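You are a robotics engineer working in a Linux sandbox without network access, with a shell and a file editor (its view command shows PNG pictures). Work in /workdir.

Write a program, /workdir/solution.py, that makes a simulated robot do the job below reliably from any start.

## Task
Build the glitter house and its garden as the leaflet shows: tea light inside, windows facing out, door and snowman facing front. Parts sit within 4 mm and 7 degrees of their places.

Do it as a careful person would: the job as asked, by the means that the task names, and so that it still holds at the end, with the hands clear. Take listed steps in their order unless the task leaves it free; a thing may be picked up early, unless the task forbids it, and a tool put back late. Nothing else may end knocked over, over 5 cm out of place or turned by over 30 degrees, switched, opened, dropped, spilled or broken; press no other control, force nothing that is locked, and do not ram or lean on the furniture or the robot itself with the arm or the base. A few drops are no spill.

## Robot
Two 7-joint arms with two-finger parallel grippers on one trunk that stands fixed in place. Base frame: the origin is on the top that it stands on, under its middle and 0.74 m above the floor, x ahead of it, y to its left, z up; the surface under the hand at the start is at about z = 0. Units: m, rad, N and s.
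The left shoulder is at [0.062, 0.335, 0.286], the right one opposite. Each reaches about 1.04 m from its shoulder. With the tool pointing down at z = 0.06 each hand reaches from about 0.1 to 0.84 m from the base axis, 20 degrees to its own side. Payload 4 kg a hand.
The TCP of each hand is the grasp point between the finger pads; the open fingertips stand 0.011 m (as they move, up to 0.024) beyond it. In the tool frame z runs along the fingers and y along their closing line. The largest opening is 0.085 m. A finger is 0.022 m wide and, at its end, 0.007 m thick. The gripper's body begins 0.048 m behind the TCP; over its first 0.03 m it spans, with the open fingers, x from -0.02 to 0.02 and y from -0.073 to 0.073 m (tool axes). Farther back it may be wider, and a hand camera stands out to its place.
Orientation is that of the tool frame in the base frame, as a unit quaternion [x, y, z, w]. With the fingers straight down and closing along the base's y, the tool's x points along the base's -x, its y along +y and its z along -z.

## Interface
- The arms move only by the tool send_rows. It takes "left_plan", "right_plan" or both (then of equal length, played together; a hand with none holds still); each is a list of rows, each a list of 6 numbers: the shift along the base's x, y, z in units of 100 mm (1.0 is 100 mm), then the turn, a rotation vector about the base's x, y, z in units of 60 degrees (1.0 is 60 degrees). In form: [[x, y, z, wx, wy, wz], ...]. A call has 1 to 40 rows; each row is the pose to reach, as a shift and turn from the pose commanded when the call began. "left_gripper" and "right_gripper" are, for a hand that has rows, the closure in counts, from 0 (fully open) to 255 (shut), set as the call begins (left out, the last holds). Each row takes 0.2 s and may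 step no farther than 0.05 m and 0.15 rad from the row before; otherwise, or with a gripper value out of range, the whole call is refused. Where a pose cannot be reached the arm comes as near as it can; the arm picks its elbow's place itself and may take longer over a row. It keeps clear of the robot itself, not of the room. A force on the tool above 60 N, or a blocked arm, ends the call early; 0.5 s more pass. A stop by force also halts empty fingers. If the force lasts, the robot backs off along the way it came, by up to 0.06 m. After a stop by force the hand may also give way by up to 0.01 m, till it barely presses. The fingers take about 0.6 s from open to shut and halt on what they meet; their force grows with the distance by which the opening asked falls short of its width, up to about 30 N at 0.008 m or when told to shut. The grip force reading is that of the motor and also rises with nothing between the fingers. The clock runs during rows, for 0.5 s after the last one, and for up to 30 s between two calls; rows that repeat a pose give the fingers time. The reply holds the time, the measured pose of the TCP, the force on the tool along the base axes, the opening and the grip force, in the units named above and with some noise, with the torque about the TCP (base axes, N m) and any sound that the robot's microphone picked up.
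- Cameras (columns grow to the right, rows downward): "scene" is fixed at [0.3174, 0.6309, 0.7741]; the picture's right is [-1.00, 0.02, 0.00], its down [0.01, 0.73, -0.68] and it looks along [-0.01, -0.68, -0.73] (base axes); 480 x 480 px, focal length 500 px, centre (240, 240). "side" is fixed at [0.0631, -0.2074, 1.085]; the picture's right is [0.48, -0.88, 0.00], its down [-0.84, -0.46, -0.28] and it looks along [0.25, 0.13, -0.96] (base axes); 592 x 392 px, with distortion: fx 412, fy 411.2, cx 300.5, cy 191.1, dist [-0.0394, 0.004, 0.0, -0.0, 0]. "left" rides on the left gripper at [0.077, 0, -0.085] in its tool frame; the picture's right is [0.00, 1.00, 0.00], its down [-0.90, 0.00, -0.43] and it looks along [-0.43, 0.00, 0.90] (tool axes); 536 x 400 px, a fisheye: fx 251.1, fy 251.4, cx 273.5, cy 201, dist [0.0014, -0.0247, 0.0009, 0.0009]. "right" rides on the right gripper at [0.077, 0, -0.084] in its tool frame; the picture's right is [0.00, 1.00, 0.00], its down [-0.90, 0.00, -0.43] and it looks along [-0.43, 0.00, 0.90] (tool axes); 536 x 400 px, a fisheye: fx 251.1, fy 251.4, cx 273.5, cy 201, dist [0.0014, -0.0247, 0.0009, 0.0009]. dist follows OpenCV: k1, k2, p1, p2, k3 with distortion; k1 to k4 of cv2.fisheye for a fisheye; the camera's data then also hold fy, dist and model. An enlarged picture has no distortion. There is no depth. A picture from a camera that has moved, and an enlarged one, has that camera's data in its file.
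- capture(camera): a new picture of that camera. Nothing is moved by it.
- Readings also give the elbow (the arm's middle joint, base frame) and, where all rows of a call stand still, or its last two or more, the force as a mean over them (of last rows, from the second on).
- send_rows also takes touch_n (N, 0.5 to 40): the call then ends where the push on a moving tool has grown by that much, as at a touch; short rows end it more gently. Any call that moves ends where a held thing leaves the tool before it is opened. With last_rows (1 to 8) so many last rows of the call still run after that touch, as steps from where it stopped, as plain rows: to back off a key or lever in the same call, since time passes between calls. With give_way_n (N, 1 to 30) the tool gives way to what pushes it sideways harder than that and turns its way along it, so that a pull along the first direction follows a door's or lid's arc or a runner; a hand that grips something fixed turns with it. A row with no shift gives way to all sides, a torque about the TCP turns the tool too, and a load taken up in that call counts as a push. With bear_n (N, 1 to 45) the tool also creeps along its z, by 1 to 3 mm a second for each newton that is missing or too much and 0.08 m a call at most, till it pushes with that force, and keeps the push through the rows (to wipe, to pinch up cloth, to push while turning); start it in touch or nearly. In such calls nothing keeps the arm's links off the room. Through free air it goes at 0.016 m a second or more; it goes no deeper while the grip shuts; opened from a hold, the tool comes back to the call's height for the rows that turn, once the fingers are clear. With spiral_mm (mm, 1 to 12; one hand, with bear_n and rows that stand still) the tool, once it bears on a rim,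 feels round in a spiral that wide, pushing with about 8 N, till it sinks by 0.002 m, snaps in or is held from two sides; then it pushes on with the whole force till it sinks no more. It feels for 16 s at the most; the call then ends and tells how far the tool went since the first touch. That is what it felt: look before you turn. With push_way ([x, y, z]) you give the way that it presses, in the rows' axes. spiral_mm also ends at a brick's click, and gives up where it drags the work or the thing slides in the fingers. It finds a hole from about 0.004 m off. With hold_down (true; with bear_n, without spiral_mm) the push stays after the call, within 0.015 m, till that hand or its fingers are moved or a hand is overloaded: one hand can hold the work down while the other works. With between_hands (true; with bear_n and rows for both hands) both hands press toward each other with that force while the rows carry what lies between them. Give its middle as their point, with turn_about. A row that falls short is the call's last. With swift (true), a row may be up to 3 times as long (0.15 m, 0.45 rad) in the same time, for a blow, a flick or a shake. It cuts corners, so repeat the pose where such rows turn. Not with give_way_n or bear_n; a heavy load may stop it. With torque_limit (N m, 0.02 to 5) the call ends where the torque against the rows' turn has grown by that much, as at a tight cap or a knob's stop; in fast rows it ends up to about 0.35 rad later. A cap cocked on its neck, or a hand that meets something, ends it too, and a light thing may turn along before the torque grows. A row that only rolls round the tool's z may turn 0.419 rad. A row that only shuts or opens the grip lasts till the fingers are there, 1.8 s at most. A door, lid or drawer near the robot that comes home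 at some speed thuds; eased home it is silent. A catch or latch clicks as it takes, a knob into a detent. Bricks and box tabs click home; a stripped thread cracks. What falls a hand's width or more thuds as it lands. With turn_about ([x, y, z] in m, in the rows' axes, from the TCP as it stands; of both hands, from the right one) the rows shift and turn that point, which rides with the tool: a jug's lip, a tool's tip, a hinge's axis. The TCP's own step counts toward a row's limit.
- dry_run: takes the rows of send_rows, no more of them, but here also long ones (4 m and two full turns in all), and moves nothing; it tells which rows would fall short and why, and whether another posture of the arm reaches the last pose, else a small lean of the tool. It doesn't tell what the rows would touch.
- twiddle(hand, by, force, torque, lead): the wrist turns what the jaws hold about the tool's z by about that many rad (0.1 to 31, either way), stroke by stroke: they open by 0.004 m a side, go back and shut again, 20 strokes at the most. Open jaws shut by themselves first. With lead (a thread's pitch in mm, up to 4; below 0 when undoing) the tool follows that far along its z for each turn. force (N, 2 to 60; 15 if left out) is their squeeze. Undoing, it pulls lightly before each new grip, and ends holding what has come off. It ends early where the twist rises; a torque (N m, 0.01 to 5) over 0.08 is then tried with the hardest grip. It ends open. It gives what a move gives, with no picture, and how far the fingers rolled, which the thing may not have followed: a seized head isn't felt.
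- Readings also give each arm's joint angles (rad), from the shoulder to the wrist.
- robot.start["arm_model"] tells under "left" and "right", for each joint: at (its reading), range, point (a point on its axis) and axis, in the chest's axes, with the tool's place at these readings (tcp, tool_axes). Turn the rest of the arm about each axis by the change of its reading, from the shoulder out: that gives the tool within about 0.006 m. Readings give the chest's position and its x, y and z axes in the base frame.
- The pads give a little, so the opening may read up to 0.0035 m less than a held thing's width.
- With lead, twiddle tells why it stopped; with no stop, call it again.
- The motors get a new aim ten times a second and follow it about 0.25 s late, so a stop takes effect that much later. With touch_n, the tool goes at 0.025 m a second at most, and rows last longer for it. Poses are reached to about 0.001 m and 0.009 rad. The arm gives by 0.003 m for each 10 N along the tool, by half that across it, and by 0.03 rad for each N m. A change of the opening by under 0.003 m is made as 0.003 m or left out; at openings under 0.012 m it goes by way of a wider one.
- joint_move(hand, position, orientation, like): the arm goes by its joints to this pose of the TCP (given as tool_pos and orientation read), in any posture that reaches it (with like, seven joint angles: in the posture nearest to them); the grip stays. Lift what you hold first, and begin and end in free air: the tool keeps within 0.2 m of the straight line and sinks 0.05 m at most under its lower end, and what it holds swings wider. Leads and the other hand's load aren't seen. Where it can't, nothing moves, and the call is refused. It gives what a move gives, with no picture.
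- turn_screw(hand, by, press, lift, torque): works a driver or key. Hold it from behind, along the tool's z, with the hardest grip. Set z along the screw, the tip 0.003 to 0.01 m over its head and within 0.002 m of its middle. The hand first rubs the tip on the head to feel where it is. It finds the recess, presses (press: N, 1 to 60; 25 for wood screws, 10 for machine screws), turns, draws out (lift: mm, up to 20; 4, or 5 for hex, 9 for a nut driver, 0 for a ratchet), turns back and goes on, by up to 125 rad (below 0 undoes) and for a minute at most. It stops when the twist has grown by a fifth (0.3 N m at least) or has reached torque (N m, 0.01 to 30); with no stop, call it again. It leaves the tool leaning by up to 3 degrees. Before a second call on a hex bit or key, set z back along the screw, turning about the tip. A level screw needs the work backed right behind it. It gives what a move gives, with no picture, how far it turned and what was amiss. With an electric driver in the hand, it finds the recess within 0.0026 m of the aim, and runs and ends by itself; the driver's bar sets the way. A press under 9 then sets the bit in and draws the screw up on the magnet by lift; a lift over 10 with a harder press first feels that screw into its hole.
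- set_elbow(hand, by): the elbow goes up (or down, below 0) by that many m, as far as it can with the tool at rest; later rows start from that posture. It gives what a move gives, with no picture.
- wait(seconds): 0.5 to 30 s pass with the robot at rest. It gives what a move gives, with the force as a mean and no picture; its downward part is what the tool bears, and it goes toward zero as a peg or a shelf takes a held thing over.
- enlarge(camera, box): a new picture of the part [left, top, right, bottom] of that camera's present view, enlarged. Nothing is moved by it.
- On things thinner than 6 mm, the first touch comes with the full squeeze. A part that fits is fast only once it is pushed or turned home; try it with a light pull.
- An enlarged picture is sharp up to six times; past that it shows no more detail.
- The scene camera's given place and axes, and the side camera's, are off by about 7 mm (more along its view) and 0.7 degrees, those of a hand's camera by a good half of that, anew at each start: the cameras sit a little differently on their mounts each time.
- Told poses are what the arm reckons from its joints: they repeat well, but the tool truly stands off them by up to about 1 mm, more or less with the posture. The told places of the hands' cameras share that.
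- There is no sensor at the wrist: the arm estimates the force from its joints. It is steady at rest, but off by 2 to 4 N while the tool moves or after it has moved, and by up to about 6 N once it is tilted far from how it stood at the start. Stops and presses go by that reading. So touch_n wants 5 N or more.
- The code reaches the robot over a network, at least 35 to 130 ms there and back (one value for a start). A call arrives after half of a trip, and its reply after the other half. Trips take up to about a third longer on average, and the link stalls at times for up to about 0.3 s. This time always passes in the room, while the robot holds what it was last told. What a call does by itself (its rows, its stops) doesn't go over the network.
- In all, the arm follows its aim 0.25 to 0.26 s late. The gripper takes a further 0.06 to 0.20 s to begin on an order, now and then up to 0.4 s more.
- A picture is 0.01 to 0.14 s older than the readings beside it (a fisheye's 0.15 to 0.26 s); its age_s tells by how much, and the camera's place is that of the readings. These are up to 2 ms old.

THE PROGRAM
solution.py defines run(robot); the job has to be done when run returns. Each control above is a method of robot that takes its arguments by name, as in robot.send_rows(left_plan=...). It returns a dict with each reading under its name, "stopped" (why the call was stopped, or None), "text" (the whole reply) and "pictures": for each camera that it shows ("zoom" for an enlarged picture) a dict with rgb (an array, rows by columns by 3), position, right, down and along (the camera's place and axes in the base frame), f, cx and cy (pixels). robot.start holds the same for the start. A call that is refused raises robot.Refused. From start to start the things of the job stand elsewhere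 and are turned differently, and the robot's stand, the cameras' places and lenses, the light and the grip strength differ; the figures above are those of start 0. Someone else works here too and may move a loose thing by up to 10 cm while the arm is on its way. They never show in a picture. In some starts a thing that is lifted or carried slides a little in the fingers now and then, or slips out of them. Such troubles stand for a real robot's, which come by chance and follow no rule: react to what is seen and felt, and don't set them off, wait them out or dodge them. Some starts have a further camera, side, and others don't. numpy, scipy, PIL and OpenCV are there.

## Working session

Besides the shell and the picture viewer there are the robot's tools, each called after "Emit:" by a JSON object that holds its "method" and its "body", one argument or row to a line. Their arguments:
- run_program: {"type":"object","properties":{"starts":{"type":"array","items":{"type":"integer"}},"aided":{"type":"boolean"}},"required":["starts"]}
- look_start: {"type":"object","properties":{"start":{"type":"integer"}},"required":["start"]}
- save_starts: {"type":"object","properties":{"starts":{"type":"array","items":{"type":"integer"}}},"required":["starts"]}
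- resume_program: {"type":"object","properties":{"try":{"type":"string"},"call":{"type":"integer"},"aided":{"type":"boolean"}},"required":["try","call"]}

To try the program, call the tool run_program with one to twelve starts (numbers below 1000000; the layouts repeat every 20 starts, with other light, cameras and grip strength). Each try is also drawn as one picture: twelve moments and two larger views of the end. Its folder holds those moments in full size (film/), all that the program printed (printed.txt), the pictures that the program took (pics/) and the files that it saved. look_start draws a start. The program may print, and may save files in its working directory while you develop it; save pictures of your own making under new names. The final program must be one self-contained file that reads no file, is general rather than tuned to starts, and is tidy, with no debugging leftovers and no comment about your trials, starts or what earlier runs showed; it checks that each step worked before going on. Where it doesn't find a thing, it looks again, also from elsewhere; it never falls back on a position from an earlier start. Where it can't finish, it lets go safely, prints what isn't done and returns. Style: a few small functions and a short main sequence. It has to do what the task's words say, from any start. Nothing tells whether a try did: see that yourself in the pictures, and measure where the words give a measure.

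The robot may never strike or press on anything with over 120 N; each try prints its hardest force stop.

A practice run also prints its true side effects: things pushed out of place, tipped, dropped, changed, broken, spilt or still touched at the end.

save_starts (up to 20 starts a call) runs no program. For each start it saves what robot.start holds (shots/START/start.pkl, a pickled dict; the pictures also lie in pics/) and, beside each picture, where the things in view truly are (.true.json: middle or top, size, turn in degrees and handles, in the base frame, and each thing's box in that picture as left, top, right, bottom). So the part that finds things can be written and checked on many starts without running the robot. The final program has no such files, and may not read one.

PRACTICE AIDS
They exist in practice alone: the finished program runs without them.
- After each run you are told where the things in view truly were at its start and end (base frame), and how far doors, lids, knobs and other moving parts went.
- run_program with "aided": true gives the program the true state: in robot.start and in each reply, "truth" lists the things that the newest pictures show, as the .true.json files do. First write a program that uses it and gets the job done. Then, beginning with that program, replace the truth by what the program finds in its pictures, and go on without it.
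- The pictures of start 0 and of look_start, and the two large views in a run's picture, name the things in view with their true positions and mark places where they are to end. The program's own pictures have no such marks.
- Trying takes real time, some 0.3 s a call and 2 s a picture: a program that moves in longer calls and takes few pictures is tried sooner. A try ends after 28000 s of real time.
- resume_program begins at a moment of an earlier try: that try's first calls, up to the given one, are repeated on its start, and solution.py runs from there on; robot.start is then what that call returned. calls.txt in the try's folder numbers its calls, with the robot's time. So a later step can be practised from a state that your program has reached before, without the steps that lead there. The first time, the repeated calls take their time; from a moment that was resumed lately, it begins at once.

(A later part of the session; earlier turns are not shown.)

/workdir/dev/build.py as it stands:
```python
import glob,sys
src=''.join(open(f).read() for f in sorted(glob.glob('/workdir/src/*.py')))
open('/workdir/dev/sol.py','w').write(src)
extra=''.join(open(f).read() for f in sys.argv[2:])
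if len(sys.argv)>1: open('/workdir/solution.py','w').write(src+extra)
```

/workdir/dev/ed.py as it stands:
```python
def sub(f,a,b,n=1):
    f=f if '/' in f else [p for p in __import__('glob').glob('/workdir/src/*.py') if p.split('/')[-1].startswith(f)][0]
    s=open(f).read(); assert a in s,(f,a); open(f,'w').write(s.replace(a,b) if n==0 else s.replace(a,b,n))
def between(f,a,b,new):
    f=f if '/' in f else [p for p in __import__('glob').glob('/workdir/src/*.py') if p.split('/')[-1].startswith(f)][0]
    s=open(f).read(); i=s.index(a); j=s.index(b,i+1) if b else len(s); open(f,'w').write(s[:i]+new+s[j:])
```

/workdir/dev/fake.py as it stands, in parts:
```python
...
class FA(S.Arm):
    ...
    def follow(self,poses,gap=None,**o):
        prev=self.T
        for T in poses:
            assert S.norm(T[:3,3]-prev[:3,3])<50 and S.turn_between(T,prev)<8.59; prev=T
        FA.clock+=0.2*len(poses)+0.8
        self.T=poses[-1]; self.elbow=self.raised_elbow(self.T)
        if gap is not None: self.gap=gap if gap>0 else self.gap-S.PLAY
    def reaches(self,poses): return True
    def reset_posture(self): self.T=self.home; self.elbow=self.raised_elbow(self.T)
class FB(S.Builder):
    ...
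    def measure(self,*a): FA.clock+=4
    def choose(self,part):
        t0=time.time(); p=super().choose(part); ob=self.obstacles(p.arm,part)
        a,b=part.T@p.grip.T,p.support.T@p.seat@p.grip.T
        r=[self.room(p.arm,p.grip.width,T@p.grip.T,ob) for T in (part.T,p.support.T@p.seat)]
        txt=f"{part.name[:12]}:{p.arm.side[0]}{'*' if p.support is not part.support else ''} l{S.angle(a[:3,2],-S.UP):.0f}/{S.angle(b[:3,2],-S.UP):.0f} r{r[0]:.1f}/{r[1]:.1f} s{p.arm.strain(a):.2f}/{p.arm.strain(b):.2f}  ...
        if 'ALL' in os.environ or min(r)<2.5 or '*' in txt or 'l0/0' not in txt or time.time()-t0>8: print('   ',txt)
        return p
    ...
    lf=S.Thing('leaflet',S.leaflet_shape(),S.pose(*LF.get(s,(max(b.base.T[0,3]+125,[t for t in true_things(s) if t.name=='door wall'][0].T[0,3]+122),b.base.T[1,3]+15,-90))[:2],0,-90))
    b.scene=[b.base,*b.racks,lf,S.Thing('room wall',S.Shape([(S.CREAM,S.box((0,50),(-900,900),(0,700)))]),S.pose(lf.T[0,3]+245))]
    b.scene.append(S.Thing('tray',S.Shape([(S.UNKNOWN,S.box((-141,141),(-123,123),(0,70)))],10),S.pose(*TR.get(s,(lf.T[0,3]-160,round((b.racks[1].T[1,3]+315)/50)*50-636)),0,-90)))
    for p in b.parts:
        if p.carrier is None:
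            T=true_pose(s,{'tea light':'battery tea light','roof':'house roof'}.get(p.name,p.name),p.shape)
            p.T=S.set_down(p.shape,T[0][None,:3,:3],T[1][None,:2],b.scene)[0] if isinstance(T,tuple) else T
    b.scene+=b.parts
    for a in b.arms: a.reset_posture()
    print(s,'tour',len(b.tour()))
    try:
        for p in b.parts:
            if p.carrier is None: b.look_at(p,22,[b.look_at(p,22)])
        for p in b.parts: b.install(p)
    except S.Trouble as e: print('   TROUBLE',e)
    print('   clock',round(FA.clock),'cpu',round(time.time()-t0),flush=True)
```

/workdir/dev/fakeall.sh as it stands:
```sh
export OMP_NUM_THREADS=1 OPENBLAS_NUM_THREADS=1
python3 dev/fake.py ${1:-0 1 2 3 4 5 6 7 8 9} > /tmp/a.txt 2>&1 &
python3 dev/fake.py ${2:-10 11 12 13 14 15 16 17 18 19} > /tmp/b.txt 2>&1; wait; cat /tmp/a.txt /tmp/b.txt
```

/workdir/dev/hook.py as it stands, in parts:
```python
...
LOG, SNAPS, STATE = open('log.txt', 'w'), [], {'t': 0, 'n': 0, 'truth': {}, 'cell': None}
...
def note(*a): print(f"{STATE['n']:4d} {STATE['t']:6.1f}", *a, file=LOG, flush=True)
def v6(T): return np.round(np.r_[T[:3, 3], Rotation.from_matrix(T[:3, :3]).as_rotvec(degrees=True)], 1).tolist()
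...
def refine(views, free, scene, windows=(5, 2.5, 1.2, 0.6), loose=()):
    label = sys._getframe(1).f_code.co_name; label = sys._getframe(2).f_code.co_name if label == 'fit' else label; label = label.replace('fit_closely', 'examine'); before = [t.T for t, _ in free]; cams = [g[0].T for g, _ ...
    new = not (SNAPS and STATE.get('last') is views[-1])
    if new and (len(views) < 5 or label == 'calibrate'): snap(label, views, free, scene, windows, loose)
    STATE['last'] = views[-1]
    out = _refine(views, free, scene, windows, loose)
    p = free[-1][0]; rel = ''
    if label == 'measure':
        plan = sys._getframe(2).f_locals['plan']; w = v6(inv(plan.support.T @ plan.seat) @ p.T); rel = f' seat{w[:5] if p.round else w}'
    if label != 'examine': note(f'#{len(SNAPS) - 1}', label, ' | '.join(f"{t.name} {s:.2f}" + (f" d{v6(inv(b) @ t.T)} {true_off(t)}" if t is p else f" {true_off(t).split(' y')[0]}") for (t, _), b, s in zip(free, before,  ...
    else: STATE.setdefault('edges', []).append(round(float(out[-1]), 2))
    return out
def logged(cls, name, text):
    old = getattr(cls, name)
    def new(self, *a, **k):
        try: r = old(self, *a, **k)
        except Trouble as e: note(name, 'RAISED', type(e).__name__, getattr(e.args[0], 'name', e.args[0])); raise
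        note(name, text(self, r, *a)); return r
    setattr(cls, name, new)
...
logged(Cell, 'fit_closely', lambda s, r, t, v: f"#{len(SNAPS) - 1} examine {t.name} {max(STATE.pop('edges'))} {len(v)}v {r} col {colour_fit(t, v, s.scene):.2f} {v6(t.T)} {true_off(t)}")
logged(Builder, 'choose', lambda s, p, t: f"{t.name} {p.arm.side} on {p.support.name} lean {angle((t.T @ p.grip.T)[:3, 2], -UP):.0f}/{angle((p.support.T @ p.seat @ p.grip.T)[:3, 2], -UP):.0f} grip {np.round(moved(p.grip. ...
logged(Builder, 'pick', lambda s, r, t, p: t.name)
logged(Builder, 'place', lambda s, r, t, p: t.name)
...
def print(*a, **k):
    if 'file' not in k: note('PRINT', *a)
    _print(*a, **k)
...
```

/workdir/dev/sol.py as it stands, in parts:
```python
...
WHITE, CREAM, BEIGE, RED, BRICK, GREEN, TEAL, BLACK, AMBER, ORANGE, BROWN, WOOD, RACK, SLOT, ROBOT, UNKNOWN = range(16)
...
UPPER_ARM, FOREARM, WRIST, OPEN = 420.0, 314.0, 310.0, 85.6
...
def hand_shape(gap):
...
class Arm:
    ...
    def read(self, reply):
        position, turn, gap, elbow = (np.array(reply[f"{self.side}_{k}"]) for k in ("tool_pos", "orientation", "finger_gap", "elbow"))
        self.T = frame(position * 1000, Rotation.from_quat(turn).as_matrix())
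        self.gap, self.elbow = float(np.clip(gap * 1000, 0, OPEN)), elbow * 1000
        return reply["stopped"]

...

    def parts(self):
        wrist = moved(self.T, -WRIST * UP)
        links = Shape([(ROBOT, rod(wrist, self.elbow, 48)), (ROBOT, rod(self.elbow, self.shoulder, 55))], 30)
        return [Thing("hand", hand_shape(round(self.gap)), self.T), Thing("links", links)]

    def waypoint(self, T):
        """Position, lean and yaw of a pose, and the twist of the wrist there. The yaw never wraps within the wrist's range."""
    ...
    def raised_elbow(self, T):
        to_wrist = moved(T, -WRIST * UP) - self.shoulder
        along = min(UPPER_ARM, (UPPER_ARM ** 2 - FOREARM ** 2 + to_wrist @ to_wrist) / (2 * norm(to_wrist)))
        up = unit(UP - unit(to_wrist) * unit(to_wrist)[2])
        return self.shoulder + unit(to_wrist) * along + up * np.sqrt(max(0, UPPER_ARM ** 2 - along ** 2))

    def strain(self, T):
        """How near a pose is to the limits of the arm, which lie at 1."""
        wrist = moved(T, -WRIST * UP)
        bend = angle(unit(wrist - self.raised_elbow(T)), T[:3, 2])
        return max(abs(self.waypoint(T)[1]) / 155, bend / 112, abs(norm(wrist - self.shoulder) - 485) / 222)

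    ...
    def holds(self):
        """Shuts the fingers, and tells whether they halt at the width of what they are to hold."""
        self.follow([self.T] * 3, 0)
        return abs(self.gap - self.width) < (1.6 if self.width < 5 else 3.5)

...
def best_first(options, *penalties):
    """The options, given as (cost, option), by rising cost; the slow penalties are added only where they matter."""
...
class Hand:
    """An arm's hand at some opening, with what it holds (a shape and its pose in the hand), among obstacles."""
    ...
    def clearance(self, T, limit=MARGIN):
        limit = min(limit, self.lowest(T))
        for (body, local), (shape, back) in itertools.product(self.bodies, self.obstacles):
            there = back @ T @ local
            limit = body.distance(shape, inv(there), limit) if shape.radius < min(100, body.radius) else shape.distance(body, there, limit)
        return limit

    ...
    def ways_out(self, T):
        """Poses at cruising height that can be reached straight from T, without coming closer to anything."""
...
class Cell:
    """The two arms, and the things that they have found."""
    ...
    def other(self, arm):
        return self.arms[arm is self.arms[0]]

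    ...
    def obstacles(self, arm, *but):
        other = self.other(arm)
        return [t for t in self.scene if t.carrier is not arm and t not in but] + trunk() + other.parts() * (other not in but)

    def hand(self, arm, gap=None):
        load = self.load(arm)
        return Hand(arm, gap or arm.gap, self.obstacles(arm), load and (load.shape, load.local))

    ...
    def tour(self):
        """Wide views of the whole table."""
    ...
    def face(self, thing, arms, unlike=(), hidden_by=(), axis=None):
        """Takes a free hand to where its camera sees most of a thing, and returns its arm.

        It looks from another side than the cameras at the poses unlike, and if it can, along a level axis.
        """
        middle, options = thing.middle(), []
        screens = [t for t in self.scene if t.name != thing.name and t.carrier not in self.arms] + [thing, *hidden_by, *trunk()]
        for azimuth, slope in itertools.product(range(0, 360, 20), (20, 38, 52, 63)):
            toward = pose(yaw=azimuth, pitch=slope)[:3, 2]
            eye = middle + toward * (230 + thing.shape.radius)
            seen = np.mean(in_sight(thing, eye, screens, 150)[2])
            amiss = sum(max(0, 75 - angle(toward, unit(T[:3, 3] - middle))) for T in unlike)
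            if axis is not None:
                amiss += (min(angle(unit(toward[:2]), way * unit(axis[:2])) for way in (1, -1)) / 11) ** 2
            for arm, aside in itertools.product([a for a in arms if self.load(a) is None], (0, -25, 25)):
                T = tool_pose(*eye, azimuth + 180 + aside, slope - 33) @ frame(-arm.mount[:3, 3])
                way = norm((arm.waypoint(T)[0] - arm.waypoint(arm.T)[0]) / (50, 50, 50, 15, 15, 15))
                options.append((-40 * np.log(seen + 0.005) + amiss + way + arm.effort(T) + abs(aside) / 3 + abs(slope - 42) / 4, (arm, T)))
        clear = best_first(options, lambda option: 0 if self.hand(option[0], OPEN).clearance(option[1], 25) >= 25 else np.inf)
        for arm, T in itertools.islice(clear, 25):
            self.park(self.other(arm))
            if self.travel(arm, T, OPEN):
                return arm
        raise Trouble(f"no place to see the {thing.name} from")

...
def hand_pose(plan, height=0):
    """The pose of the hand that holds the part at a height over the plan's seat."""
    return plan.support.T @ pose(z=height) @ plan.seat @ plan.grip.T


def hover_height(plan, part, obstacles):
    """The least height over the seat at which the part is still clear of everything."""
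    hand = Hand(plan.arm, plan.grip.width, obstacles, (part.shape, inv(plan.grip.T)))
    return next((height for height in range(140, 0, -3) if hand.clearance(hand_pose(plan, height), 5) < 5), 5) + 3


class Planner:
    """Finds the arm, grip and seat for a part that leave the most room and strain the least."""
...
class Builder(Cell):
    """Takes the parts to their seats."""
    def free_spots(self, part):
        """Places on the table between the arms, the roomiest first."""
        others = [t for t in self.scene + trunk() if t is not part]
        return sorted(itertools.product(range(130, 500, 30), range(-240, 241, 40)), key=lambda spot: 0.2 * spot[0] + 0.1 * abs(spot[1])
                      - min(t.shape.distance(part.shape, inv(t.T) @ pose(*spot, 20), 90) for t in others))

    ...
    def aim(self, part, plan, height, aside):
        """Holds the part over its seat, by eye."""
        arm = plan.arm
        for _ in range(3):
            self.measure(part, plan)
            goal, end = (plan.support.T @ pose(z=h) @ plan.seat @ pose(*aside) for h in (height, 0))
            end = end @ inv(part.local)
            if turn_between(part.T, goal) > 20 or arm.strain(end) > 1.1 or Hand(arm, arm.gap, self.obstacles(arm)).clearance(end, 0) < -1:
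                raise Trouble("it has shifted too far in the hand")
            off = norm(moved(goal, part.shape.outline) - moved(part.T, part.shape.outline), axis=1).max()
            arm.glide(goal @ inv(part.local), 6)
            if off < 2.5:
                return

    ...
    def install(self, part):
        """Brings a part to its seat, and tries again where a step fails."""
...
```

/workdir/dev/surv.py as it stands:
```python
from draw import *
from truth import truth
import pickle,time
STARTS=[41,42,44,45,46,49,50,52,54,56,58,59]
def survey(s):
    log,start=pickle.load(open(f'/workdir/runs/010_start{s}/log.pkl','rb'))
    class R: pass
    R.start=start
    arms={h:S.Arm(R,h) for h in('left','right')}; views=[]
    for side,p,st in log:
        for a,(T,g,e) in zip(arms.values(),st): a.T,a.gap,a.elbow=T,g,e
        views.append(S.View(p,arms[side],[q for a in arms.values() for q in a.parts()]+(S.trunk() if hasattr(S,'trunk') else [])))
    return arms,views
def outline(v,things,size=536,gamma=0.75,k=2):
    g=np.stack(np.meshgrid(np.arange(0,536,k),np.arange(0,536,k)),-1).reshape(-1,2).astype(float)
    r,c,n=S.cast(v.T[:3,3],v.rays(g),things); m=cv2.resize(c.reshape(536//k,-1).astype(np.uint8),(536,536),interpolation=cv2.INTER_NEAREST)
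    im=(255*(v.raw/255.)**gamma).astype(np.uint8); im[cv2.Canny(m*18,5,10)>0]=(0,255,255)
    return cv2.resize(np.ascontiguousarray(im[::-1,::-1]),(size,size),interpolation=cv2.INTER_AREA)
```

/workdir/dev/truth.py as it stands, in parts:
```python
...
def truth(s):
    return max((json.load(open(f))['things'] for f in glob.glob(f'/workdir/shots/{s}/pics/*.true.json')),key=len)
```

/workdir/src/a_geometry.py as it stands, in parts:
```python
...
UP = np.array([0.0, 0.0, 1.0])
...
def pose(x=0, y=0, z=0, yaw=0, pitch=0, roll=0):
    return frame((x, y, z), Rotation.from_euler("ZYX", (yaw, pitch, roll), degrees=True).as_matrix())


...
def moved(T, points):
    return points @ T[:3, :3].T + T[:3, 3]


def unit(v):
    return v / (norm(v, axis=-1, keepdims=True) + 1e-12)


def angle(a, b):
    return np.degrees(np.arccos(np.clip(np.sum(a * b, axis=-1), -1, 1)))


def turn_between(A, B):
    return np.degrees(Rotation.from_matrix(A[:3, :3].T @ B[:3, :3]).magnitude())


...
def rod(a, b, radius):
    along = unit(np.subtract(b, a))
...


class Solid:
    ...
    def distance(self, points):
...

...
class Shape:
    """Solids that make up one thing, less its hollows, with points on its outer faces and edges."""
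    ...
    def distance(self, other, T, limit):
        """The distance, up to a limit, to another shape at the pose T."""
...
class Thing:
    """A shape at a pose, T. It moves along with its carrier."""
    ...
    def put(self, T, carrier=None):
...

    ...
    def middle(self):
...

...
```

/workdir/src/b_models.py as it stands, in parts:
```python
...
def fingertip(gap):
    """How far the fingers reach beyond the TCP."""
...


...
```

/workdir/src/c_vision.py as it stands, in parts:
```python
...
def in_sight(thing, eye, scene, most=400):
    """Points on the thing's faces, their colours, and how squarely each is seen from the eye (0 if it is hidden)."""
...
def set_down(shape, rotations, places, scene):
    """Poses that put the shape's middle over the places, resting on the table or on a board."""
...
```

```bash
cd /workdir/dev; python3 - <<'E'
s=open('hook.py').read()
s=s.replace("""    label = sys._getframe(1).f_code.co_name; label = sys._getframe(2).f_code.co_name if label == 'fit' else label; label = label.replace('fit_closely', 'examine'); before""",
"""    fr = sys._getframe(1)
    while fr.f_code.co_name in ('fit', 'track'): fr = fr.f_back
    label = fr.f_code.co_name.replace('fit_closely', 'examine'); before""")
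s=s.replace("plan = sys._getframe(2).f_locals['plan']","plan = fr.f_locals['plan']")
s=s.replace("""note(f'#{len(SNAPS) - 1}', label,""","""note(f'#{len(SNAPS) - 1}', label + '!WIDE' * (windows[0] == 15),""")
a=s.index("logged(Builder, 'choose'"); b=s.index("logged(Builder, 'pick'")
s=s[:a]+"""def plan_text(t, p):
    if not p: return f'{t.name} NONE'
    rest = p.giver.seat if p.giver else t.T
    return (f"HANDOVER [{plan_text(t, p.giver)}] " if p.giver else '') + f"{t.name} {p.arm.side} on {p.support.name} lean {angle((rest @ p.grip.T)[:3, 2], -UP):.0f}/{angle((p.support.T @ p.seat @ p.grip.T)[:3, 2], -UP):.0f} grip {np.round(moved(p.grip.T, UP * (fingertip(p.grip.width) - 11))).tolist()}"
logged(Planner, 'choose', lambda s, p: plan_text(s.part, p))
logged(Builder, 'inspect', lambda s, r: r and r.name)
logged(Builder, 'lower', lambda s, r, t, p, h, g: f'{h}->{g}')
"""+s[b:]
s=s.replace("if label != 'examine': note(","if label == 'locate_camera': note('camera', v6(inv(views[0].told) @ views[0].local), round(out[0], 2))\n    elif label != 'examine': note(")
open('hook.py','w').write(s)

s=open('fake.py').read()
a=s.index("    def choose(self,part):"); b=s.index("LF={")
s=s[:a]+"""_choose=S.Planner.choose
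def choose(self):
        part=self.part; t0=time.time(); p=_choose(self)
        if not p: print('    NO PLAN',part.name,round(time.time()-t0)); return p
        ob=self.obstacles[p.arm]; g=p.giver or p
        a,b=part.T@g.grip.T,S.hand_pose(p)
        r=[S.Hand(q.arm,q.grip.width+S.PLAY,self.obstacles[q.arm]).clearance(T,8) for q,T in ((g,a),(p,b))]
        txt=f"{part.name[:12]}:{'H' if p.giver else ''}{p.arm.side[0]}{'*'+p.support.name if p.support is not part.support else ''} l{S.angle(a[:3,2],-S.UP):.0f}/{S.angle(b[:3,2],-S.UP):.0f} r{r[0]:.1f}/{r[1]:.1f} s{g.arm.strain(a):.2f}/{p.arm.strain(b):.2f} h{S.hover_height(p,part,ob)} t{time.time()-t0:.0f}"
        if 'ALL' in os.environ or min(r)<2.5 or '*' in txt or ':H' in txt or 'l0/0' not in txt or time.time()-t0>8: print('   ',txt,flush=True)
        return p
S.Planner.choose=choose
"""+s[b:]
s=s.replace("    def reaches(self,poses): return True","    def reaches(self,poses): return True\n    def holds(self): self.gap=self.width; return True")
s=s.replace("S.pose(lf.T[0,3]+245)","S.pose(max(b.base.T[0,3]+350,lf.T[0,3]+228))")
s=s.replace("except S.Trouble as e","except (S.Trouble,S.Stuck) as e")
s=s.replace("        if gap is not None: self.gap=gap if gap>0 else self.gap-S.PLAY","        if gap is not None: self.gap=gap")
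s=s.replace("""        for p in b.parts: b.install(p)
""","""        for p in b.parts:
            if 'FLAT' in os.environ and any(k in p.name for k in os.environ['FLAT'].split(',')):
                rng=np.random.default_rng(s+int(os.environ.get('SEED',0))); tilt,roll=p.rests[rng.integers(len(p.rests))]
                R=S.pose(yaw=rng.uniform(0,360),roll=tilt)@S.pose(yaw=rng.uniform(-1,1)*roll*('roof' not in p.name)+90*rng.integers(4)*('lamp' in p.name))
                spots=b.free_spots(p); p.put(S.set_down(p.shape,R[None,:3,:3],np.array([spots[rng.integers(4)]],float),b.scene)[0]); print('  flat',p.name,tilt,p.middle().round())
            try: b.install(p)
            except S.Stuck as e: print('   STUCK',e); p.put(p.support.T@p.seats[0],p.support)
""")
open('fake.py','w').write(s)
E
python3 build.py; cd ..; time bash dev/fakeall.sh
```

```text
0 tour 14
    tea light:l l15/15 r8.0/4.4 s0.61/0.58 h11 t3
    roof:r l11/0 r8.0/8.0 s0.58/0.47 h14 t0
    left green t:l l15/15 r8.0/8.0 s0.41/0.45 h20 t0
    right green :l l15/15 r8.0/8.0 s0.46/0.38 h20 t0
    street lamp:r l15/15 r8.0/4.8 s0.77/0.47 h20 t0
    snowman body:r l45/45 r8.0/5.4 s0.73/0.59 h17 t1
    snowman head:r l40/45 r4.3/8.0 s0.76/0.68 h17 t0
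    left fence:l l30/30 r8.0/8.0 s0.64/0.81 h20 t1
   clock 1025 cpu 25
1 tour 14
    door wall:l l15/15 r8.0/8.0 s0.74/0.62 h20 t0
    roof:r l11/0 r8.0/8.0 s0.65/0.44 h14 t0
    right green :l l15/15 r8.0/8.0 s0.37/0.31 h20 t0
    street lamp:r l45/45 r8.0/6.0 s0.61/0.92 h20 t0
    snowman body:r l45/45 r8.0/5.4 s0.64/0.65 h17 t1
    snowman head:r*table l22/60 r6.5/8.0 s0.54/0.87 h5 t2
snowman head: it has shifted too far in the hand
snowman head: it has shifted too far in the hand
snowman head: it has shifted too far in the hand
snowman head: it has shifted too far in the hand
snowman head: it has shifted too far in the hand
snowman head: it has shifted too far in the hand
snowman head: it has shifted too far in the hand
snowman head: it has shifted too far in the hand
snowman head: it has shifted too far in the hand
   STUCK the snowman head does not get to its place
    left fence:r l15/15 r8.0/4.6 s0.61/0.57 h20 t1
   clock 1284 cpu 51
2 tour 14
    roof:r l10/0 r8.0/8.0 s0.52/0.48 h14 t0
    right green :r l15/15 r8.0/8.0 s0.72/0.47 h20 t0
    street lamp:r l45/45 r8.0/6.0 s0.65/0.81 h20 t0
    snowman head:r*table l22/60 r6.6/8.0 s0.75/0.76 h5 t3
    right fence:r l15/15 r8.0/8.0 s0.62/0.90 h20 t0
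   clock 1049 cpu 40
3 tour 14
    tea light:l l15/15 r8.0/4.4 s0.60/0.60 h11 t3
    right green :r l15/15 r8.0/8.0 s0.66/0.50 h20 t0
    street lamp:r l15/15 r8.0/4.8 s0.77/0.49 h20 t1
    snowman head:l l15/15 r8.0/8.0 s0.67/0.48 h17 t1
    right fence:r l15/15 r8.0/8.0 s0.58/0.88 h20 t0
   clock 1031 cpu 41
4 tour 14
    tea light:l l15/15 r8.0/4.4 s0.64/0.47 h11 t3
    roof:r l11/0 r8.0/8.0 s0.44/0.48 h14 t0
    right green :r l15/15 r8.0/8.0 s0.58/0.48 h20 t0
    street lamp:r l15/15 r8.0/4.8 s0.74/0.47 h20 t1
    snowman head:r l67/15 r6.0/8.0 s0.94/0.50 h14 t1
   clock 1005 cpu 50
5 tour 14
    tea light:l l15/15 r8.0/4.4 s0.69/0.55 h11 t3
    roof:r l11/0 r8.0/8.0 s0.45/0.49 h14 t0
    right green :r l15/15 r8.0/8.0 s0.66/0.51 h20 t0
    street lamp:r l15/15 r8.0/4.8 s0.76/0.51 h20 t1
    NO PLAN snowman body 2
   STUCK there is no way to grip the snowman body
   clock 956 cpu 37
6 tour 14
    roof:r l10/0 r8.0/8.0 s0.55/0.47 h14 t0
    right green :r l15/15 r8.0/8.0 s0.68/0.49 h20 t0
    street lamp:r l15/15 r8.0/4.8 s0.79/0.48 h20 t1
street lamp: it has shifted too far in the hand
    street lamp:r l15/15 r8.0/4.8 s0.60/0.48 h20 t0
    snowman body:r l30/30 r7.4/5.6 s0.74/0.49 h17 t1
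    snowman head:r l15/15 r5.4/8.0 s0.65/0.28 h14 t1
   clock 1009 cpu 42
7 tour 14
    right green :r l15/15 r8.0/8.0 s0.66/0.49 h20 t0
    street lamp:r l15/15 r8.0/4.8 s0.76/0.48 h20 t1
    snowman body:r l30/30 r7.2/5.6 s0.53/0.50 h17 t1
    snowman head:r l45/45 r8.0/8.0 s0.61/0.64 h14 t1
    left fence:r l15/15 r8.0/4.8 s0.91/0.25 h20 t1
   clock 989 cpu 36
8 tour 14
    tea light:l l30/30 r8.0/4.2 s0.65/0.57 h11 t3
    roof:r l4/15 r8.0/8.0 s0.58/0.68 h14 t0
    right green :r l15/15 r8.0/8.0 s0.57/0.52 h20 t0
    street lamp:l l15/15 r8.0/4.8 s0.67/0.39 h20 t1
    left fence:l l15/15 r8.0/4.8 s0.86/0.59 h20 t1
    right fence:l l30/30 r8.0/8.0 s0.71/0.75 h20 t0
   clock 1018 cpu 34
9 tour 14
    roof:r l10/0 r8.0/8.0 s0.44/0.45 h14 t0
    left green t:l l15/15 r8.0/8.0 s0.61/0.53 h20 t0
    right green :l l15/15 r8.0/8.0 s0.70/0.34 h20 t0
    street lamp:r l15/15 r8.0/4.8 s0.71/0.67 h20 t1
    snowman body:r l30/30 r8.0/4.8 s0.57/0.43 h17 t1
    right fence:r l45/45 r8.0/8.0 s0.52/0.84 h20 t0
   clock 982 cpu 32
10 tour 14
    tea light:l l46/45 r8.0/3.9 s0.63/0.60 h11 t1
    roof:r l11/0 r8.0/8.0 s0.67/0.46 h14 t0
    right green :r l15/15 r8.0/8.0 s0.66/0.46 h20 t0
    street lamp:r l15/15 r8.0/4.8 s0.76/0.45 h20 t1
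    snowman body:r l45/45 r8.0/5.4 s0.56/0.56 h17 t1
    snowman head:l*table l40/45 r4.4/8.0 s0.61/0.51 h5 t3
    right fence:l l30/30 r8.0/8.0 s0.90/0.81 h20 t0
   clock 1064 cpu 30
11 tour 14
    tea light:l l30/30 r8.0/4.2 s0.68/0.53 h11 t1
    door wall:l l15/15 r8.0/8.0 s0.64/0.52 h20 t0
    street lamp:l l15/15 r8.0/4.8 s0.38/0.53 h20 t1
    snowman body:r l30/30 r8.0/5.6 s0.98/0.54 h17 t1
    snowman head:l l30/30 r8.0/4.5 s0.40/0.74 h14 t1
    left fence:l l15/15 r8.0/4.8 s0.75/0.74 h20 t1
    right fence:l l30/30 r8.0/8.0 s0.53/0.68 h20 t0
   clock 1043 cpu 24
12 tour 14
    tea light:l l15/15 r8.0/4.4 s0.65/0.55 h11 t2
    right green :r l15/15 r8.0/8.0 s0.66/0.49 h20 t0
    street lamp:r l15/15 r8.0/4.8 s0.77/0.49 h20 t1
street lamp: it has shifted too far in the hand
    street lamp:r l15/15 r8.0/4.8 s0.61/0.49 h20 t0
    snowman body:r l45/45 r8.0/5.4 s0.79/0.67 h17 t1
    snowman head:r l30/30 r8.0/7.1 s0.61/0.57 h14 t0
    left fence:l l30/30 r8.0/8.0 s0.75/0.94 h20 t1
   clock 1019 cpu 32
13 tour 14
    door wall:l l15/15 r8.0/8.0 s0.77/0.48 h20 t0
    roof:r l15/15 r8.0/8.0 s0.56/0.60 h14 t0
    street lamp:l l15/15 r8.0/4.8 s0.81/0.33 h20 t1
    snowman head:r l45/45 r8.0/8.0 s0.75/0.60 h17 t1
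    left fence:r l15/15 r8.0/4.8 s0.83/0.38 h20 t1
   clock 1041 cpu 35
14 tour 14
    door wall:l l15/15 r8.0/8.0 s0.64/0.62 h20 t0
    roof:r l13/0 r8.0/8.0 s0.54/0.48 h14 t0
    left green t:l l15/15 r8.0/8.0 s0.55/0.70 h20 t0
    right green :l l15/15 r8.0/8.0 s0.62/0.29 h20 t0
    street lamp:r l15/15 r8.0/4.8 s0.84/0.69 h20 t1
    snowman head:r l45/45 r8.0/8.0 s0.80/0.70 h14 t1
    right fence:r*wall rack l0/0 r8.0/8.0 s0.54/0.54 h20 t2
right fence: it has shifted too far in the hand
    right fence:r*wall rack l0/0 r8.0/8.0 s0.61/0.54 h20 t1
    right fence:r*wall rack l0/0 r8.0/8.0 s0.54/0.54 h20 t2
right fence: it has shifted too far in the hand
    right fence:r*wall rack l0/0 r8.0/8.0 s0.61/0.54 h20 t1
    right fence:r*wall rack l0/0 r8.0/8.0 s0.54/0.54 h20 t2
right fence: it has shifted too far in the hand
    right fence:r*wall rack l0/0 r8.0/8.0 s0.61/0.54 h20 t1
    right fence:r*wall rack l0/0 r8.0/8.0 s0.54/0.54 h20 t2
right fence: it has shifted too far in the hand
    right fence:r*wall rack l0/0 r8.0/8.0 s0.61/0.54 h20 t1
    right fence:r*wall rack l0/0 r8.0/8.0 s0.54/0.54 h20 t2
right fence: it has shifted too far in the hand
    right fence:r*wall rack l0/0 r8.0/8.0 s0.61/0.54 h20 t1
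   STUCK the right fence does not get to its place
   clock 1317 cpu 52
15 tour 14
    tea light:l l15/15 r8.0/4.4 s0.63/0.44 h11 t3
    roof:r l11/0 r8.0/8.0 s0.44/0.52 h14 t0
    right green :r l15/15 r8.0/8.0 s0.53/0.53 h20 t0
    street lamp:l l15/15 r8.0/4.8 s0.65/0.39 h20 t1
    snowman head:r l30/30 r5.2/7.1 s0.61/0.71 h14 t1
    left fence:l l15/15 r8.0/4.8 s0.92/0.60 h20 t1
    right fence:r l15/15 r8.0/8.0 s0.76/0.73 h20 t0
   clock 1027 cpu 34
16 tour 14
    tea light:r l15/15 r8.0/4.4 s0.71/0.55 h11 t2
    back wall:l l15/15 r8.0/8.0 s0.57/0.49 h20 t0
    left wall:r l15/15 r8.0/6.6 s0.69/0.49 h86 t0
    roof:r l4/15 r8.0/8.0 s0.59/0.59 h14 t0
    left green t:l l15/15 r8.0/8.0 s0.61/0.62 h20 t0
left green tree half: no place to see the left green tree half from
    left green t:l l15/15 r8.0/8.0 s0.53/0.62 h20 t0
left green tree half: no place to see the left green tree half from
    left green t:l l15/15 r8.0/8.0 s0.53/0.62 h20 t0
left green tree half: no place to see the left green tree half from
    left green t:l l15/15 r8.0/8.0 s0.53/0.62 h20 t0
left green tree half: no place to see the left green tree half from
    left green t:l l15/15 r8.0/8.0 s0.53/0.62 h20 t0
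left green tree half: no place to see the left green tree half from
    left green t:l l15/15 r8.0/8.0 s0.53/0.62 h20 t0
left green tree half: no place to see the left green tree half from
    left green t:l l15/15 r8.0/8.0 s0.53/0.62 h20 t0
left green tree half: no place to see the left green tree half from
    left green t:l l15/15 r8.0/8.0 s0.53/0.62 h20 t0
left green tree half: no place to see the left green tree half from
    left green t:l l15/15 r8.0/8.0 s0.53/0.62 h20 t0
left green tree half: no place to see the left green tree half from
    left green t:l l15/15 r8.0/8.0 s0.53/0.62 h20 t0
left green tree half: no place to see the left green tree half from
   STUCK the left green tree half does not get to its place
    right green :r l15/15 r8.0/8.0 s0.62/0.51 h20 t0
    street lamp:l l15/15 r8.0/2.5 s0.73/0.43 h20 t1
    snowman body:r l45/45 r4.4/5.4 s0.87/0.52 h47 t3
    snowman head:l l15/15 r8.0/2.6 s0.78/0.65 h17 t1
snowman head: no place to see the snowman head from
    snowman head:l l15/15 r8.0/2.6 s0.53/0.65 h17 t0
snowman head: no place to see the snowman head from
    snowman head:l l15/15 r8.0/2.6 s0.53/0.65 h17 t0
snowman head: no place to see the snowman head from
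    snowman head:l l15/15 r8.0/2.6 s0.53/0.65 h17 t0
snowman head: no place to see the snowman head from
    snowman head:l l15/15 r8.0/2.6 s0.53/0.65 h17 t1
snowman head: no place to see the snowman head from
    snowman head:l l15/15 r8.0/2.6 s0.53/0.65 h17 t0
snowman head: no place to see the snowman head from
    snowman head:l l15/15 r8.0/2.6 s0.53/0.65 h17 t0
snowman head: no place to see the snowman head from
    snowman head:l l15/15 r8.0/2.6 s0.53/0.65 h17 t0
snowman head: no place to see the snowman head from
    snowman head:l l15/15 r8.0/2.6 s0.53/0.65 h17 t0
snowman head: no place to see the snowman head from
    snowman head:l l15/15 r8.0/2.6 s0.53/0.65 h17 t0
snowman head: no place to see the snowman head from
   STUCK the snowman head does not get to its place
    left fence:Hr l45/15 r8.0/8.0 s0.54/0.66 h143 t1
left fence: there is no clear way
    left fence:r l30/15 r8.0/8.0 s0.75/0.66 h143 t0
left fence: it has shifted too far in the hand
    left fence:r l15/15 r-11.6/8.0 s0.91/0.66 h143 t0
left fence: it has shifted too far in the hand
    left fence:r l15/15 r-11.6/8.0 s0.91/0.66 h143 t0
left fence: it has shifted too far in the hand
    left fence:r l15/15 r-11.6/8.0 s0.91/0.66 h143 t0
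left fence: it has shifted too far in the hand
    left fence:r l15/15 r-11.6/8.0 s0.91/0.66 h143 t0
left fence: it has shifted too far in the hand
    left fence:r l15/15 r-11.6/8.0 s0.91/0.66 h143 t0
left fence: it has shifted too far in the hand
    left fence:r l15/15 r-11.6/8.0 s0.91/0.66 h143 t0
left fence: it has shifted too far in the hand
    left fence:r l15/15 r-11.6/8.0 s0.91/0.66 h143 t0
left fence: it has shifted too far in the hand
    left fence:r l15/15 r-11.6/8.0 s0.91/0.66 h143 t0
left fence: it has shifted too far in the hand
   STUCK the left fence does not get to its place
    right fence:l l30/30 r8.0/8.0 s0.72/0.63 h20 t0
   clock 1288 cpu 181
17 tour 14
    NO PLAN tea light 2
   STUCK there is no way to grip the tea light
    left wall:r l15/15 r8.0/6.6 s0.48/0.46 h86 t0
    roof:r l11/0 r8.0/8.0 s0.42/0.46 h14 t0
    right green :r l15/15 r8.0/8.0 s0.69/0.48 h20 t0
    street lamp:l l15/15 r8.0/4.8 s0.59/0.56 h20 t1
    snowman body:r l45/45 r5.2/5.4 s0.93/0.52 h47 t1
    snowman head:r l15/15 r8.0/4.0 s0.63/0.51 h17 t1
    left fence:r l15/15 r8.0/1.0 s0.80/0.44 h20 t1
    right fence:l l30/30 r8.0/8.0 s0.77/0.70 h20 t0
   clock 957 cpu 30
18 tour 14
    NO PLAN tea light 2
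   STUCK there is no way to grip the tea light
    roof:r l13/0 r8.0/8.0 s0.67/0.48 h14 t0
    left green t:l l15/15 r8.0/8.0 s0.63/0.59 h20 t0
    right green :r l15/15 r8.0/8.0 s0.51/0.51 h20 t0
    snowman body:r l30/30 r4.9/5.6 s0.71/0.57 h53 t1
    snowman head:l l15/15 r8.0/8.0 s0.84/0.63 h17 t1
snowman head: no place to see the snowman head from
    snowman head:l l15/15 r8.0/8.0 s0.54/0.63 h17 t0
snowman head: no place to see the snowman head from
    snowman head:l l15/15 r8.0/8.0 s0.54/0.63 h17 t0
snowman head: no place to see the snowman head from
    snowman head:l l15/15 r8.0/8.0 s0.54/0.63 h17 t0
snowman head: no place to see the snowman head from
    snowman head:l l15/15 r8.0/8.0 s0.54/0.63 h17 t0
snowman head: no place to see the snowman head from
    snowman head:l l15/15 r8.0/8.0 s0.54/0.63 h17 t0
snowman head: no place to see the snowman head from
    snowman head:l l15/15 r8.0/8.0 s0.54/0.63 h17 t0
snowman head: no place to see the snowman head from
    snowman head:l l15/15 r8.0/8.0 s0.54/0.63 h17 t0
snowman head: no place to see the snowman head from
    snowman head:l l15/15 r8.0/8.0 s0.54/0.63 h17 t0
snowman head: no place to see the snowman head from
    snowman head:l l15/15 r8.0/8.0 s0.54/0.63 h17 t0
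snowman head: no place to see the snowman head from
   STUCK the snowman head does not get to its place
    left fence:l l15/15 r8.0/4.6 s0.95/1.00 h20 t1
    right fence:l l30/30 r8.0/8.0 s0.72/0.62 h20 t0
   clock 1008 cpu 86
19 tour 14
tea light: it has shifted too far in the hand
    back wall:l l15/15 r8.0/8.0 s0.77/0.56 h20 t0
    door wall:r l15/15 r8.0/8.0 s0.70/0.72 h20 t0
    right wall:l l15/15 r8.0/6.6 s0.67/0.51 h86 t0
    roof:r l32/30 r8.0/8.0 s0.63/0.74 h14 t0
    left green t:l l15/15 r8.0/8.0 s0.29/0.68 h20 t0
    street lamp:r l30/30 r8.0/1.2 s0.91/0.49 h20 t0
    snowman body:r l15/15 r8.0/5.7 s0.50/0.41 h17 t2
    snowman head:r l30/30 r3.8/2.5 s0.88/0.53 h17 t1
    left fence:r l15/15 r8.0/4.8 s0.73/0.42 h20 t1
    right fence:Hl l45/15 r8.0/8.0 s0.25/0.53 h20 t1
right fence: there is no clear way
    right fence:l l30/15 r8.0/8.0 s0.61/0.53 h20 t0
   clock 1056 cpu 38
real	9m6.627s
user	15m9.549s
sys	0m0.689s
```

```bash
cd /workdir/dev; python3 - <<'E'
s=open('fake.py').read()
s=s.replace("""    print(s,'tour',len(b.tour()))
""","""    ONLY=os.environ.get('ONLY')
    print(s,'tour',len(b.tour()) if not ONLY else '')
""")
s=s.replace("if p.carrier is None: b.look_at","if p.carrier is None and not ONLY: b.look_at")
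s=s.replace("""            try: b.install(p)
""","""            if ONLY and not any(k in p.name for k in ONLY.split(',')): p.put(p.support.T@p.seats[0],p.support); continue
            try: b.install(p)
""")
s=s.replace("S.Planner.choose=choose\n","""S.Planner.choose=choose
_aim=S.Builder.aim
def aim(self,part,plan,height,aside):
    try: _aim(self,part,plan,height,aside)
    except S.Trouble:
        arm=plan.arm; goal,end=(plan.support.T@S.pose(z=h)@plan.seat@S.pose(*aside) for h in (height,0)); end=end@S.inv(part.local)
        print('      aim',round(S.turn_between(part.T,goal)),round(arm.strain(end),2),[(t.name,round(S.Hand(arm,arm.gap,[t]).clearance(end,0),1)) for t in self.obstacles(arm) if S.Hand(arm,arm.gap,[t]).clearance(end,0)<0], self.other(arm).T[:3,3].round(), end[:3,3].round()); raise
S.Builder.aim=aim
""")
open('fake.py','w').write(s)
E
export OMP_NUM_THREADS=1; (ONLY=head timeout 200 python3 fake.py 1 | head -5; ONLY=lamp python3 fake.py 6 12;  ONLY='right fence' timeout 200 python3 fake.py 14 | head -5; ONLY=tea\ l python3 fake.py 19) 2>&1 | cut -c1-200
```

```text
1 tour 
    snowman head:r*table l22/60 r6.5/8.0 s0.54/0.87 h5 t2
      aim 0 0.38 [('links', np.float64(-6.6))] [293. 125. 141.] [276.  16.  93.]
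snowman head: it has shifted too far in the hand
      aim 0 0.38 [('links', np.float64(-6.6))] [293. 125. 141.] [276.  16.  93.]
6 tour 
    street lamp:r l15/15 r8.0/4.7 s0.79/0.48 h20 t1
      aim 0 0.48 [('links', np.float64(-3.6))] [ 387. -136.  170.] [296. -56. 101.]
street lamp: it has shifted too far in the hand
    street lamp:r l15/15 r8.0/4.7 s0.60/0.48 h20 t0
   clock 70 cpu 5
12 tour 
    street lamp:r l15/15 r8.0/4.7 s0.77/0.49 h20 t1
      aim 0 0.49 [('links', np.float64(-2.0))] [ 347. -166.  170.] [289. -60. 101.]
street lamp: it has shifted too far in the hand
    street lamp:r l15/15 r8.0/4.7 s0.61/0.49 h20 t0
   clock 69 cpu 6
14 tour 
    right fence:r*wall rack l0/0 r8.0/8.0 s0.54/0.54 h20 t2
      aim 0 0.54 [('links', np.float64(-8.7))] [355. 245. 123.] [213. 245.  54.]
right fence: it has shifted too far in the hand
    right fence:r*wall rack l0/0 r8.0/8.0 s0.61/0.54 h20 t0
Traceback (most recent call last):
  File "/workdir/dev/fake.py", line 74, in <module>
    try: b.install(p)
         ~~~~~~~~~^^^
  File "/workdir/dev/sol.py", line 1476, in install
    if not self.move(part):
           ~~~~~~~~~^^^^^^
  File "/workdir/dev/sol.py", line 1453, in move
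    plan = Planner(self, part).choose()
  File "/workdir/dev/fake.py", line 37, in choose
    if 'ALL' in os.environ or min(r)<2.5 or '*' in txt or ':H' in txt or 'l0/0' not in txt or time.time()-t0>8: print('   ',txt,flush=True)
                                                                                                                ~~~~~^^^^^^^^^^^^^^^^^^^^^^
BrokenPipeError: [Errno 32] Broken pipe
Exception ignored on flushing sys.stdout:
BrokenPipeError: [Errno 32] Broken pipe
19 tour 
      aim 0 0.41 [('links', np.float64(-5.2))] [ 346. -114.  121.] [287. -12.  52.]
tea light: it has shifted too far in the hand
   clock 62 cpu 4
```

```bash
cd /workdir/dev; python3 - <<'E'
from ed import *
sub('h',"Hand(arm, arm.gap, self.obstacles(arm)).clearance(end, 0) < -1","Hand(arm, arm.gap, self.obstacles(arm, self.other(arm))).clearance(end, 0) < -1")
s=open('fake.py').read()
s=s.replace("S.Builder.aim=aim\n","""S.Builder.aim=aim
_travel=S.Cell.travel
def travel(self,arm,goal,gap=None):
    r=_travel(self,arm,goal,gap)
    if not r and 'TRAV' in os.environ:
        h=self.hand(arm,gap); print('      no way',arm.side,arm.waypoint(arm.T)[0].round(),arm.waypoint(goal)[0].round(),len(list(h.ways_out(arm.T))),len(list(h.ways_out(goal))),round(arm.strain(goal),2),self.other(arm).T[:3,3].round())
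    return r
S.Cell.travel=travel
""")
open('fake.py','w').write(s)
E
python3 build.py; export OMP_NUM_THREADS=1; (TRAV=1 ONLY='left green' timeout 60 python3 -u fake.py 16 2>&1| head -14; TRAV=1 ONLY='head' timeout 60 python3 -u fake.py 18 2>&1| head -10) | cut -c1-200
```

```text
16 tour 
    left green t:l l15/15 r8.0/8.0 s0.61/0.62 h20 t0
      no way right [ 450. -400.  330.    0.   -0.   90.] [154. 176. 151.  -0. -30. 360.] 1 11 0.55 [296. 172. 125.]
      no way right [ 450. -400.  330.    0.   -0.   90.] [143. 130. 151. -13. -27. 335.] 1 11 0.65 [296. 172. 125.]
      no way right [ 450. -400.  330.    0.   -0.   90.] [181. 134. 177.   6. -18. 380.] 1 11 0.73 [296. 172. 125.]
      no way right [ 450. -400.  330.    0.   -0.   90.] [187.  91. 177.  -2. -19. 355.] 1 11 0.57 [296. 172. 125.]
      no way right [ 450. -400.  330.    0.   -0.   90.] [365. 233. 203.  -3.   4. 220.] 1 1 1.0 [296. 172. 125.]
      no way right [ 450. -400.  330.    0.   -0.   90.] [281. 264. 203.  -5.  -1. 280.] 1 1 0.97 [296. 172. 125.]
left green tree half: no place to see the left green tree half from
    left green t:l l15/15 r8.0/8.0 s0.53/0.62 h20 t0
      no way right [ 450. -400.  330.    0.   -0.   90.] [154. 176. 151.  -0. -30. 360.] 1 11 0.55 [296. 172. 125.]
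      no way right [ 450. -400.  330.    0.   -0.   90.] [143. 130. 151. -13. -27. 335.] 1 11 0.65 [296. 172. 125.]
      no way right [ 450. -400.  330.    0.   -0.   90.] [181. 134. 177.   6. -18. 380.] 1 11 0.73 [296. 172. 125.]
      no way right [ 450. -400.  330.    0.   -0.   90.] [187.  91. 177.  -2. -19. 355.] 1 11 0.57 [296. 172. 125.]
18 tour 
    snowman head:l l15/15 r8.0/8.0 s0.84/0.63 h17 t1
      no way right [ 450. -400.  330.    0.   -0.   90.] [125. 154. 161.  -0. -19. 360.] 1 11 0.55 [225. 152. 109.]
      no way right [ 450. -400.  330.    0.   -0.   90.] [109. 154. 141.  -0. -30. 360.] 1 11 0.55 [225. 152. 109.]
      no way right [ 450. -400.  330.    0.   -0.   90.] [116. 111. 161.  -8. -17. 335.] 1 11 0.59 [225. 152. 109.]
snowman head: no place to see the snowman head from
    snowman head:l l15/15 r8.0/8.0 s0.53/0.63 h14 t0
      no way right [ 450. -400.  330.    0.   -0.   90.] [125. 154. 161.  -0. -19. 360.] 1 11 0.55 [225. 152. 109.]
      no way right [ 450. -400.  330.    0.   -0.   90.] [109. 154. 141.  -0. -30. 360.] 1 11 0.55 [225. 152. 109.]
      no way right [ 450. -400.  330.    0.   -0.   90.] [116. 111. 161.  -8. -17. 335.] 1 11 0.59 [225. 152. 109.]
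```

```bash
cd /workdir/dev; python3 - <<'E'
from ed import *
sub('d','''    def parts(self):
        wrist = moved(self.T, -WRIST * UP)
        links = Shape([(ROBOT, rod(wrist, self.elbow, 48)), (ROBOT, rod(self.elbow, self.shoulder, 55))], 30)
        return [Thing("hand", hand_shape(round(self.gap)), self.T), Thing("links", links)]
''','''    def links(self, T, elbow):
        return Shape([(ROBOT, rod(moved(T, -WRIST * UP), elbow, 48)), (ROBOT, rod(elbow, self.shoulder, 55))], 30)

    def parts(self):
        return [Thing("hand", hand_shape(round(self.gap)), self.T), Thing("links", self.links(self.T, self.elbow))]
''')
sub('f','''        for azimuth, slope in itertools.product(range(0, 360, 20), (20, 38, 52, 63)):
            toward = pose(yaw=azimuth, pitch=slope)[:3, 2]
            eye = middle + toward * (230 + thing.shape.radius)
            seen = np.mean(in_sight(thing, eye, screens, 150)[2])
            amiss = sum(max(0, 75 - angle(toward, unit(T[:3, 3] - middle))) for T in unlike)
''','''        for azimuth, slope, farther in itertools.product(range(0, 360, 20), (20, 38, 52, 63), (0, 100)):
            toward = pose(yaw=azimuth, pitch=slope)[:3, 2]
            eye = middle + toward * (230 + farther + thing.shape.radius)
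            seen = np.mean(in_sight(thing, eye, screens, 150)[2])
            amiss = farther / 5 + sum(max(0, 75 - angle(toward, unit(T[:3, 3] - middle))) for T in unlike)
''')
sub('f','''        clear = best_first(options, lambda option: 0 if self.hand(option[0], OPEN).clearance(option[1], 25) >= 25 else np.inf)
        for arm, T in itertools.islice(clear, 25):
''','''
        def crowding(option):
            arm, T = option
            if self.hand(arm, OPEN).clearance(T, 25) < 25:
                return np.inf
            links = arm.links(T, arm.raised_elbow(T))
            return 2 * (15 - min((links.distance(t.shape, t.T, 15) for t in hidden_by), default=15))

        for arm, T in itertools.islice(best_first(options, crowding), 40):
''')
E
python3 build.py; export OMP_NUM_THREADS=1; (TRAV=1 ONLY='left green' timeout 100 python3 -u fake.py 16 2>&1| tail -3; TRAV=1 ONLY='head' timeout 100 python3 -u fake.py 18 16 2>&1| tail -8) | cut -c1-200
python3 - <<'E'
import sys; sys.argv=['x']
from kit_truth import *
for s,n in ((5,'snowman body'),(17,'battery tea light'),(18,'battery tea light'),(10,'battery tea light'),(16,'picket fence')):
    print(s,[(t['name'][:9],(np.array(t['centre'])*1000).round().tolist(),t['yaw'],t['tilt']) for t in truth(s) if t['name'] in (n,'snowy base') or 'rack' in t['name']])
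E
```

```text
      no way right [ 450. -400.  330.    0.   -0.   90.] [187.  91. 177.  -2. -19. 355.] 1 11 0.57 [296. 172. 125.]
      no way right [ 450. -400.  330.    0.   -0.   90.] [ 65. 176. 197.  -0. -30. 360.] 1 1 0.65 [296. 172. 125.]
   clock 48 cpu 6
      no way right [ 450. -400.  330.    0.   -0.   90.] [110. 152. 141.  -0. -30. 360.] 1 11 0.54 [228. 146. 109.]
      no way right [ 450. -400.  330.    0.   -0.   90.] [118. 109. 161.  -8. -17. 335.] 1 11 0.58 [228. 146. 109.]
      no way right [ 450. -400.  330.    0.   -0.   90.] [ 48. 152. 223.  -0. -19. 360.] 1 1 0.63 [228. 146. 109.]
      no way right [ 450. -400.  330.    0.   -0.   90.] [ 21. 152. 186.  -0. -30. 360.] 1 11 0.65 [228. 146. 109.]
      no way right [ 450. -400.  330.    0.   -0.   90.] [ 84. 116. 260.  -2.  -5. 335.] 1 1 0.65 [228. 146. 109.]
      no way right [ 450. -400.  330.    0.   -0.   90.] [ 39. 194. 223.   8. -17. 385.] 1 1 0.66 [228. 146. 109.]
      no way right [ 450. -400.  330.    0.   -0.   90.] [ 11. 198. 186.  13. -27. 385.] 1 11 0.6 [228. 146. 109.]
   clock 50 cpu 10
5 [('snowy bas', [353.0, 16.0, 13.0], -99.0, 0), ('snowman b', [479.0, -235.0, 15.0], -84.0, 90)]
17 [('snowy bas', [276.0, 33.0, 13.0], -94.0, 0), ('battery t', [184.0, 213.0, 19.0], 171.0, 91)]
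18 [('snowy bas', [250.0, 81.0, 13.0], -92.0, 0), ('battery t', [259.0, 237.0, 13.0], -19.0, 131)]
10 [('snowy bas', [320.0, -21.0, 13.0], -89.0, 0), ('battery t', [305.0, 159.0, 19.0], 4.0, 91)]
16 [('snowy bas', [251.0, 78.0, 13.0], -93.0, 0), ('picket fe', [163.0, 445.0, 29.0], -90.0, 0), ('picket fe', [218.0, 445.0, 29.0], -90.0, 0)]
```

Emit:
{"method": "look_start", "body": {
  "start": 18
}}

```text
t: 0.0
left_tool_pos: [0.4556, 0.2968, 0.3029]
left_orientation: [-0.001, 1.0, 0.0, 0.0]
left_force: [0.0, 0.0, 0.0]
left_moment: [0.0, 0.0, 0.0]
left_finger_gap: 0.0851
left_gripper_force: 0.1
left_joint angles: [-0.74, 0.49, -1.26, 1.588, 0.471, 1.41, 2.578]
left_elbow: [0.1951, 0.467, 0.6599]
right_tool_pos: [0.4497, -0.0962, 0.2914]
right_orientation: [0.0, 1.0, 0.0, -0.001]
right_force: [0.0, 0.0, 0.0]
right_moment: [0.0, 0.0, 0.0]
right_finger_gap: 0.0851
right_gripper_force: 0.1
right_joint angles: [0.185, 0.417, -0.532, 1.442, 0.213, 1.34, 2.412]
right_elbow: [0.226, -0.3049, 0.6719]
chest position: [0.0, 0.0001, 0.2856]
chest axes: [[1.0, 0.0004, 0.0], [-0.0004, 1.0, 0.0], [0.0, 0.0, 1.0]]
pictures: runs/014_start18/pics/000_scene.png, runs/014_start18/pics/000_right.png, runs/014_start18/pics/000_left.png, runs/014_start18/pics/000_side.png
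```

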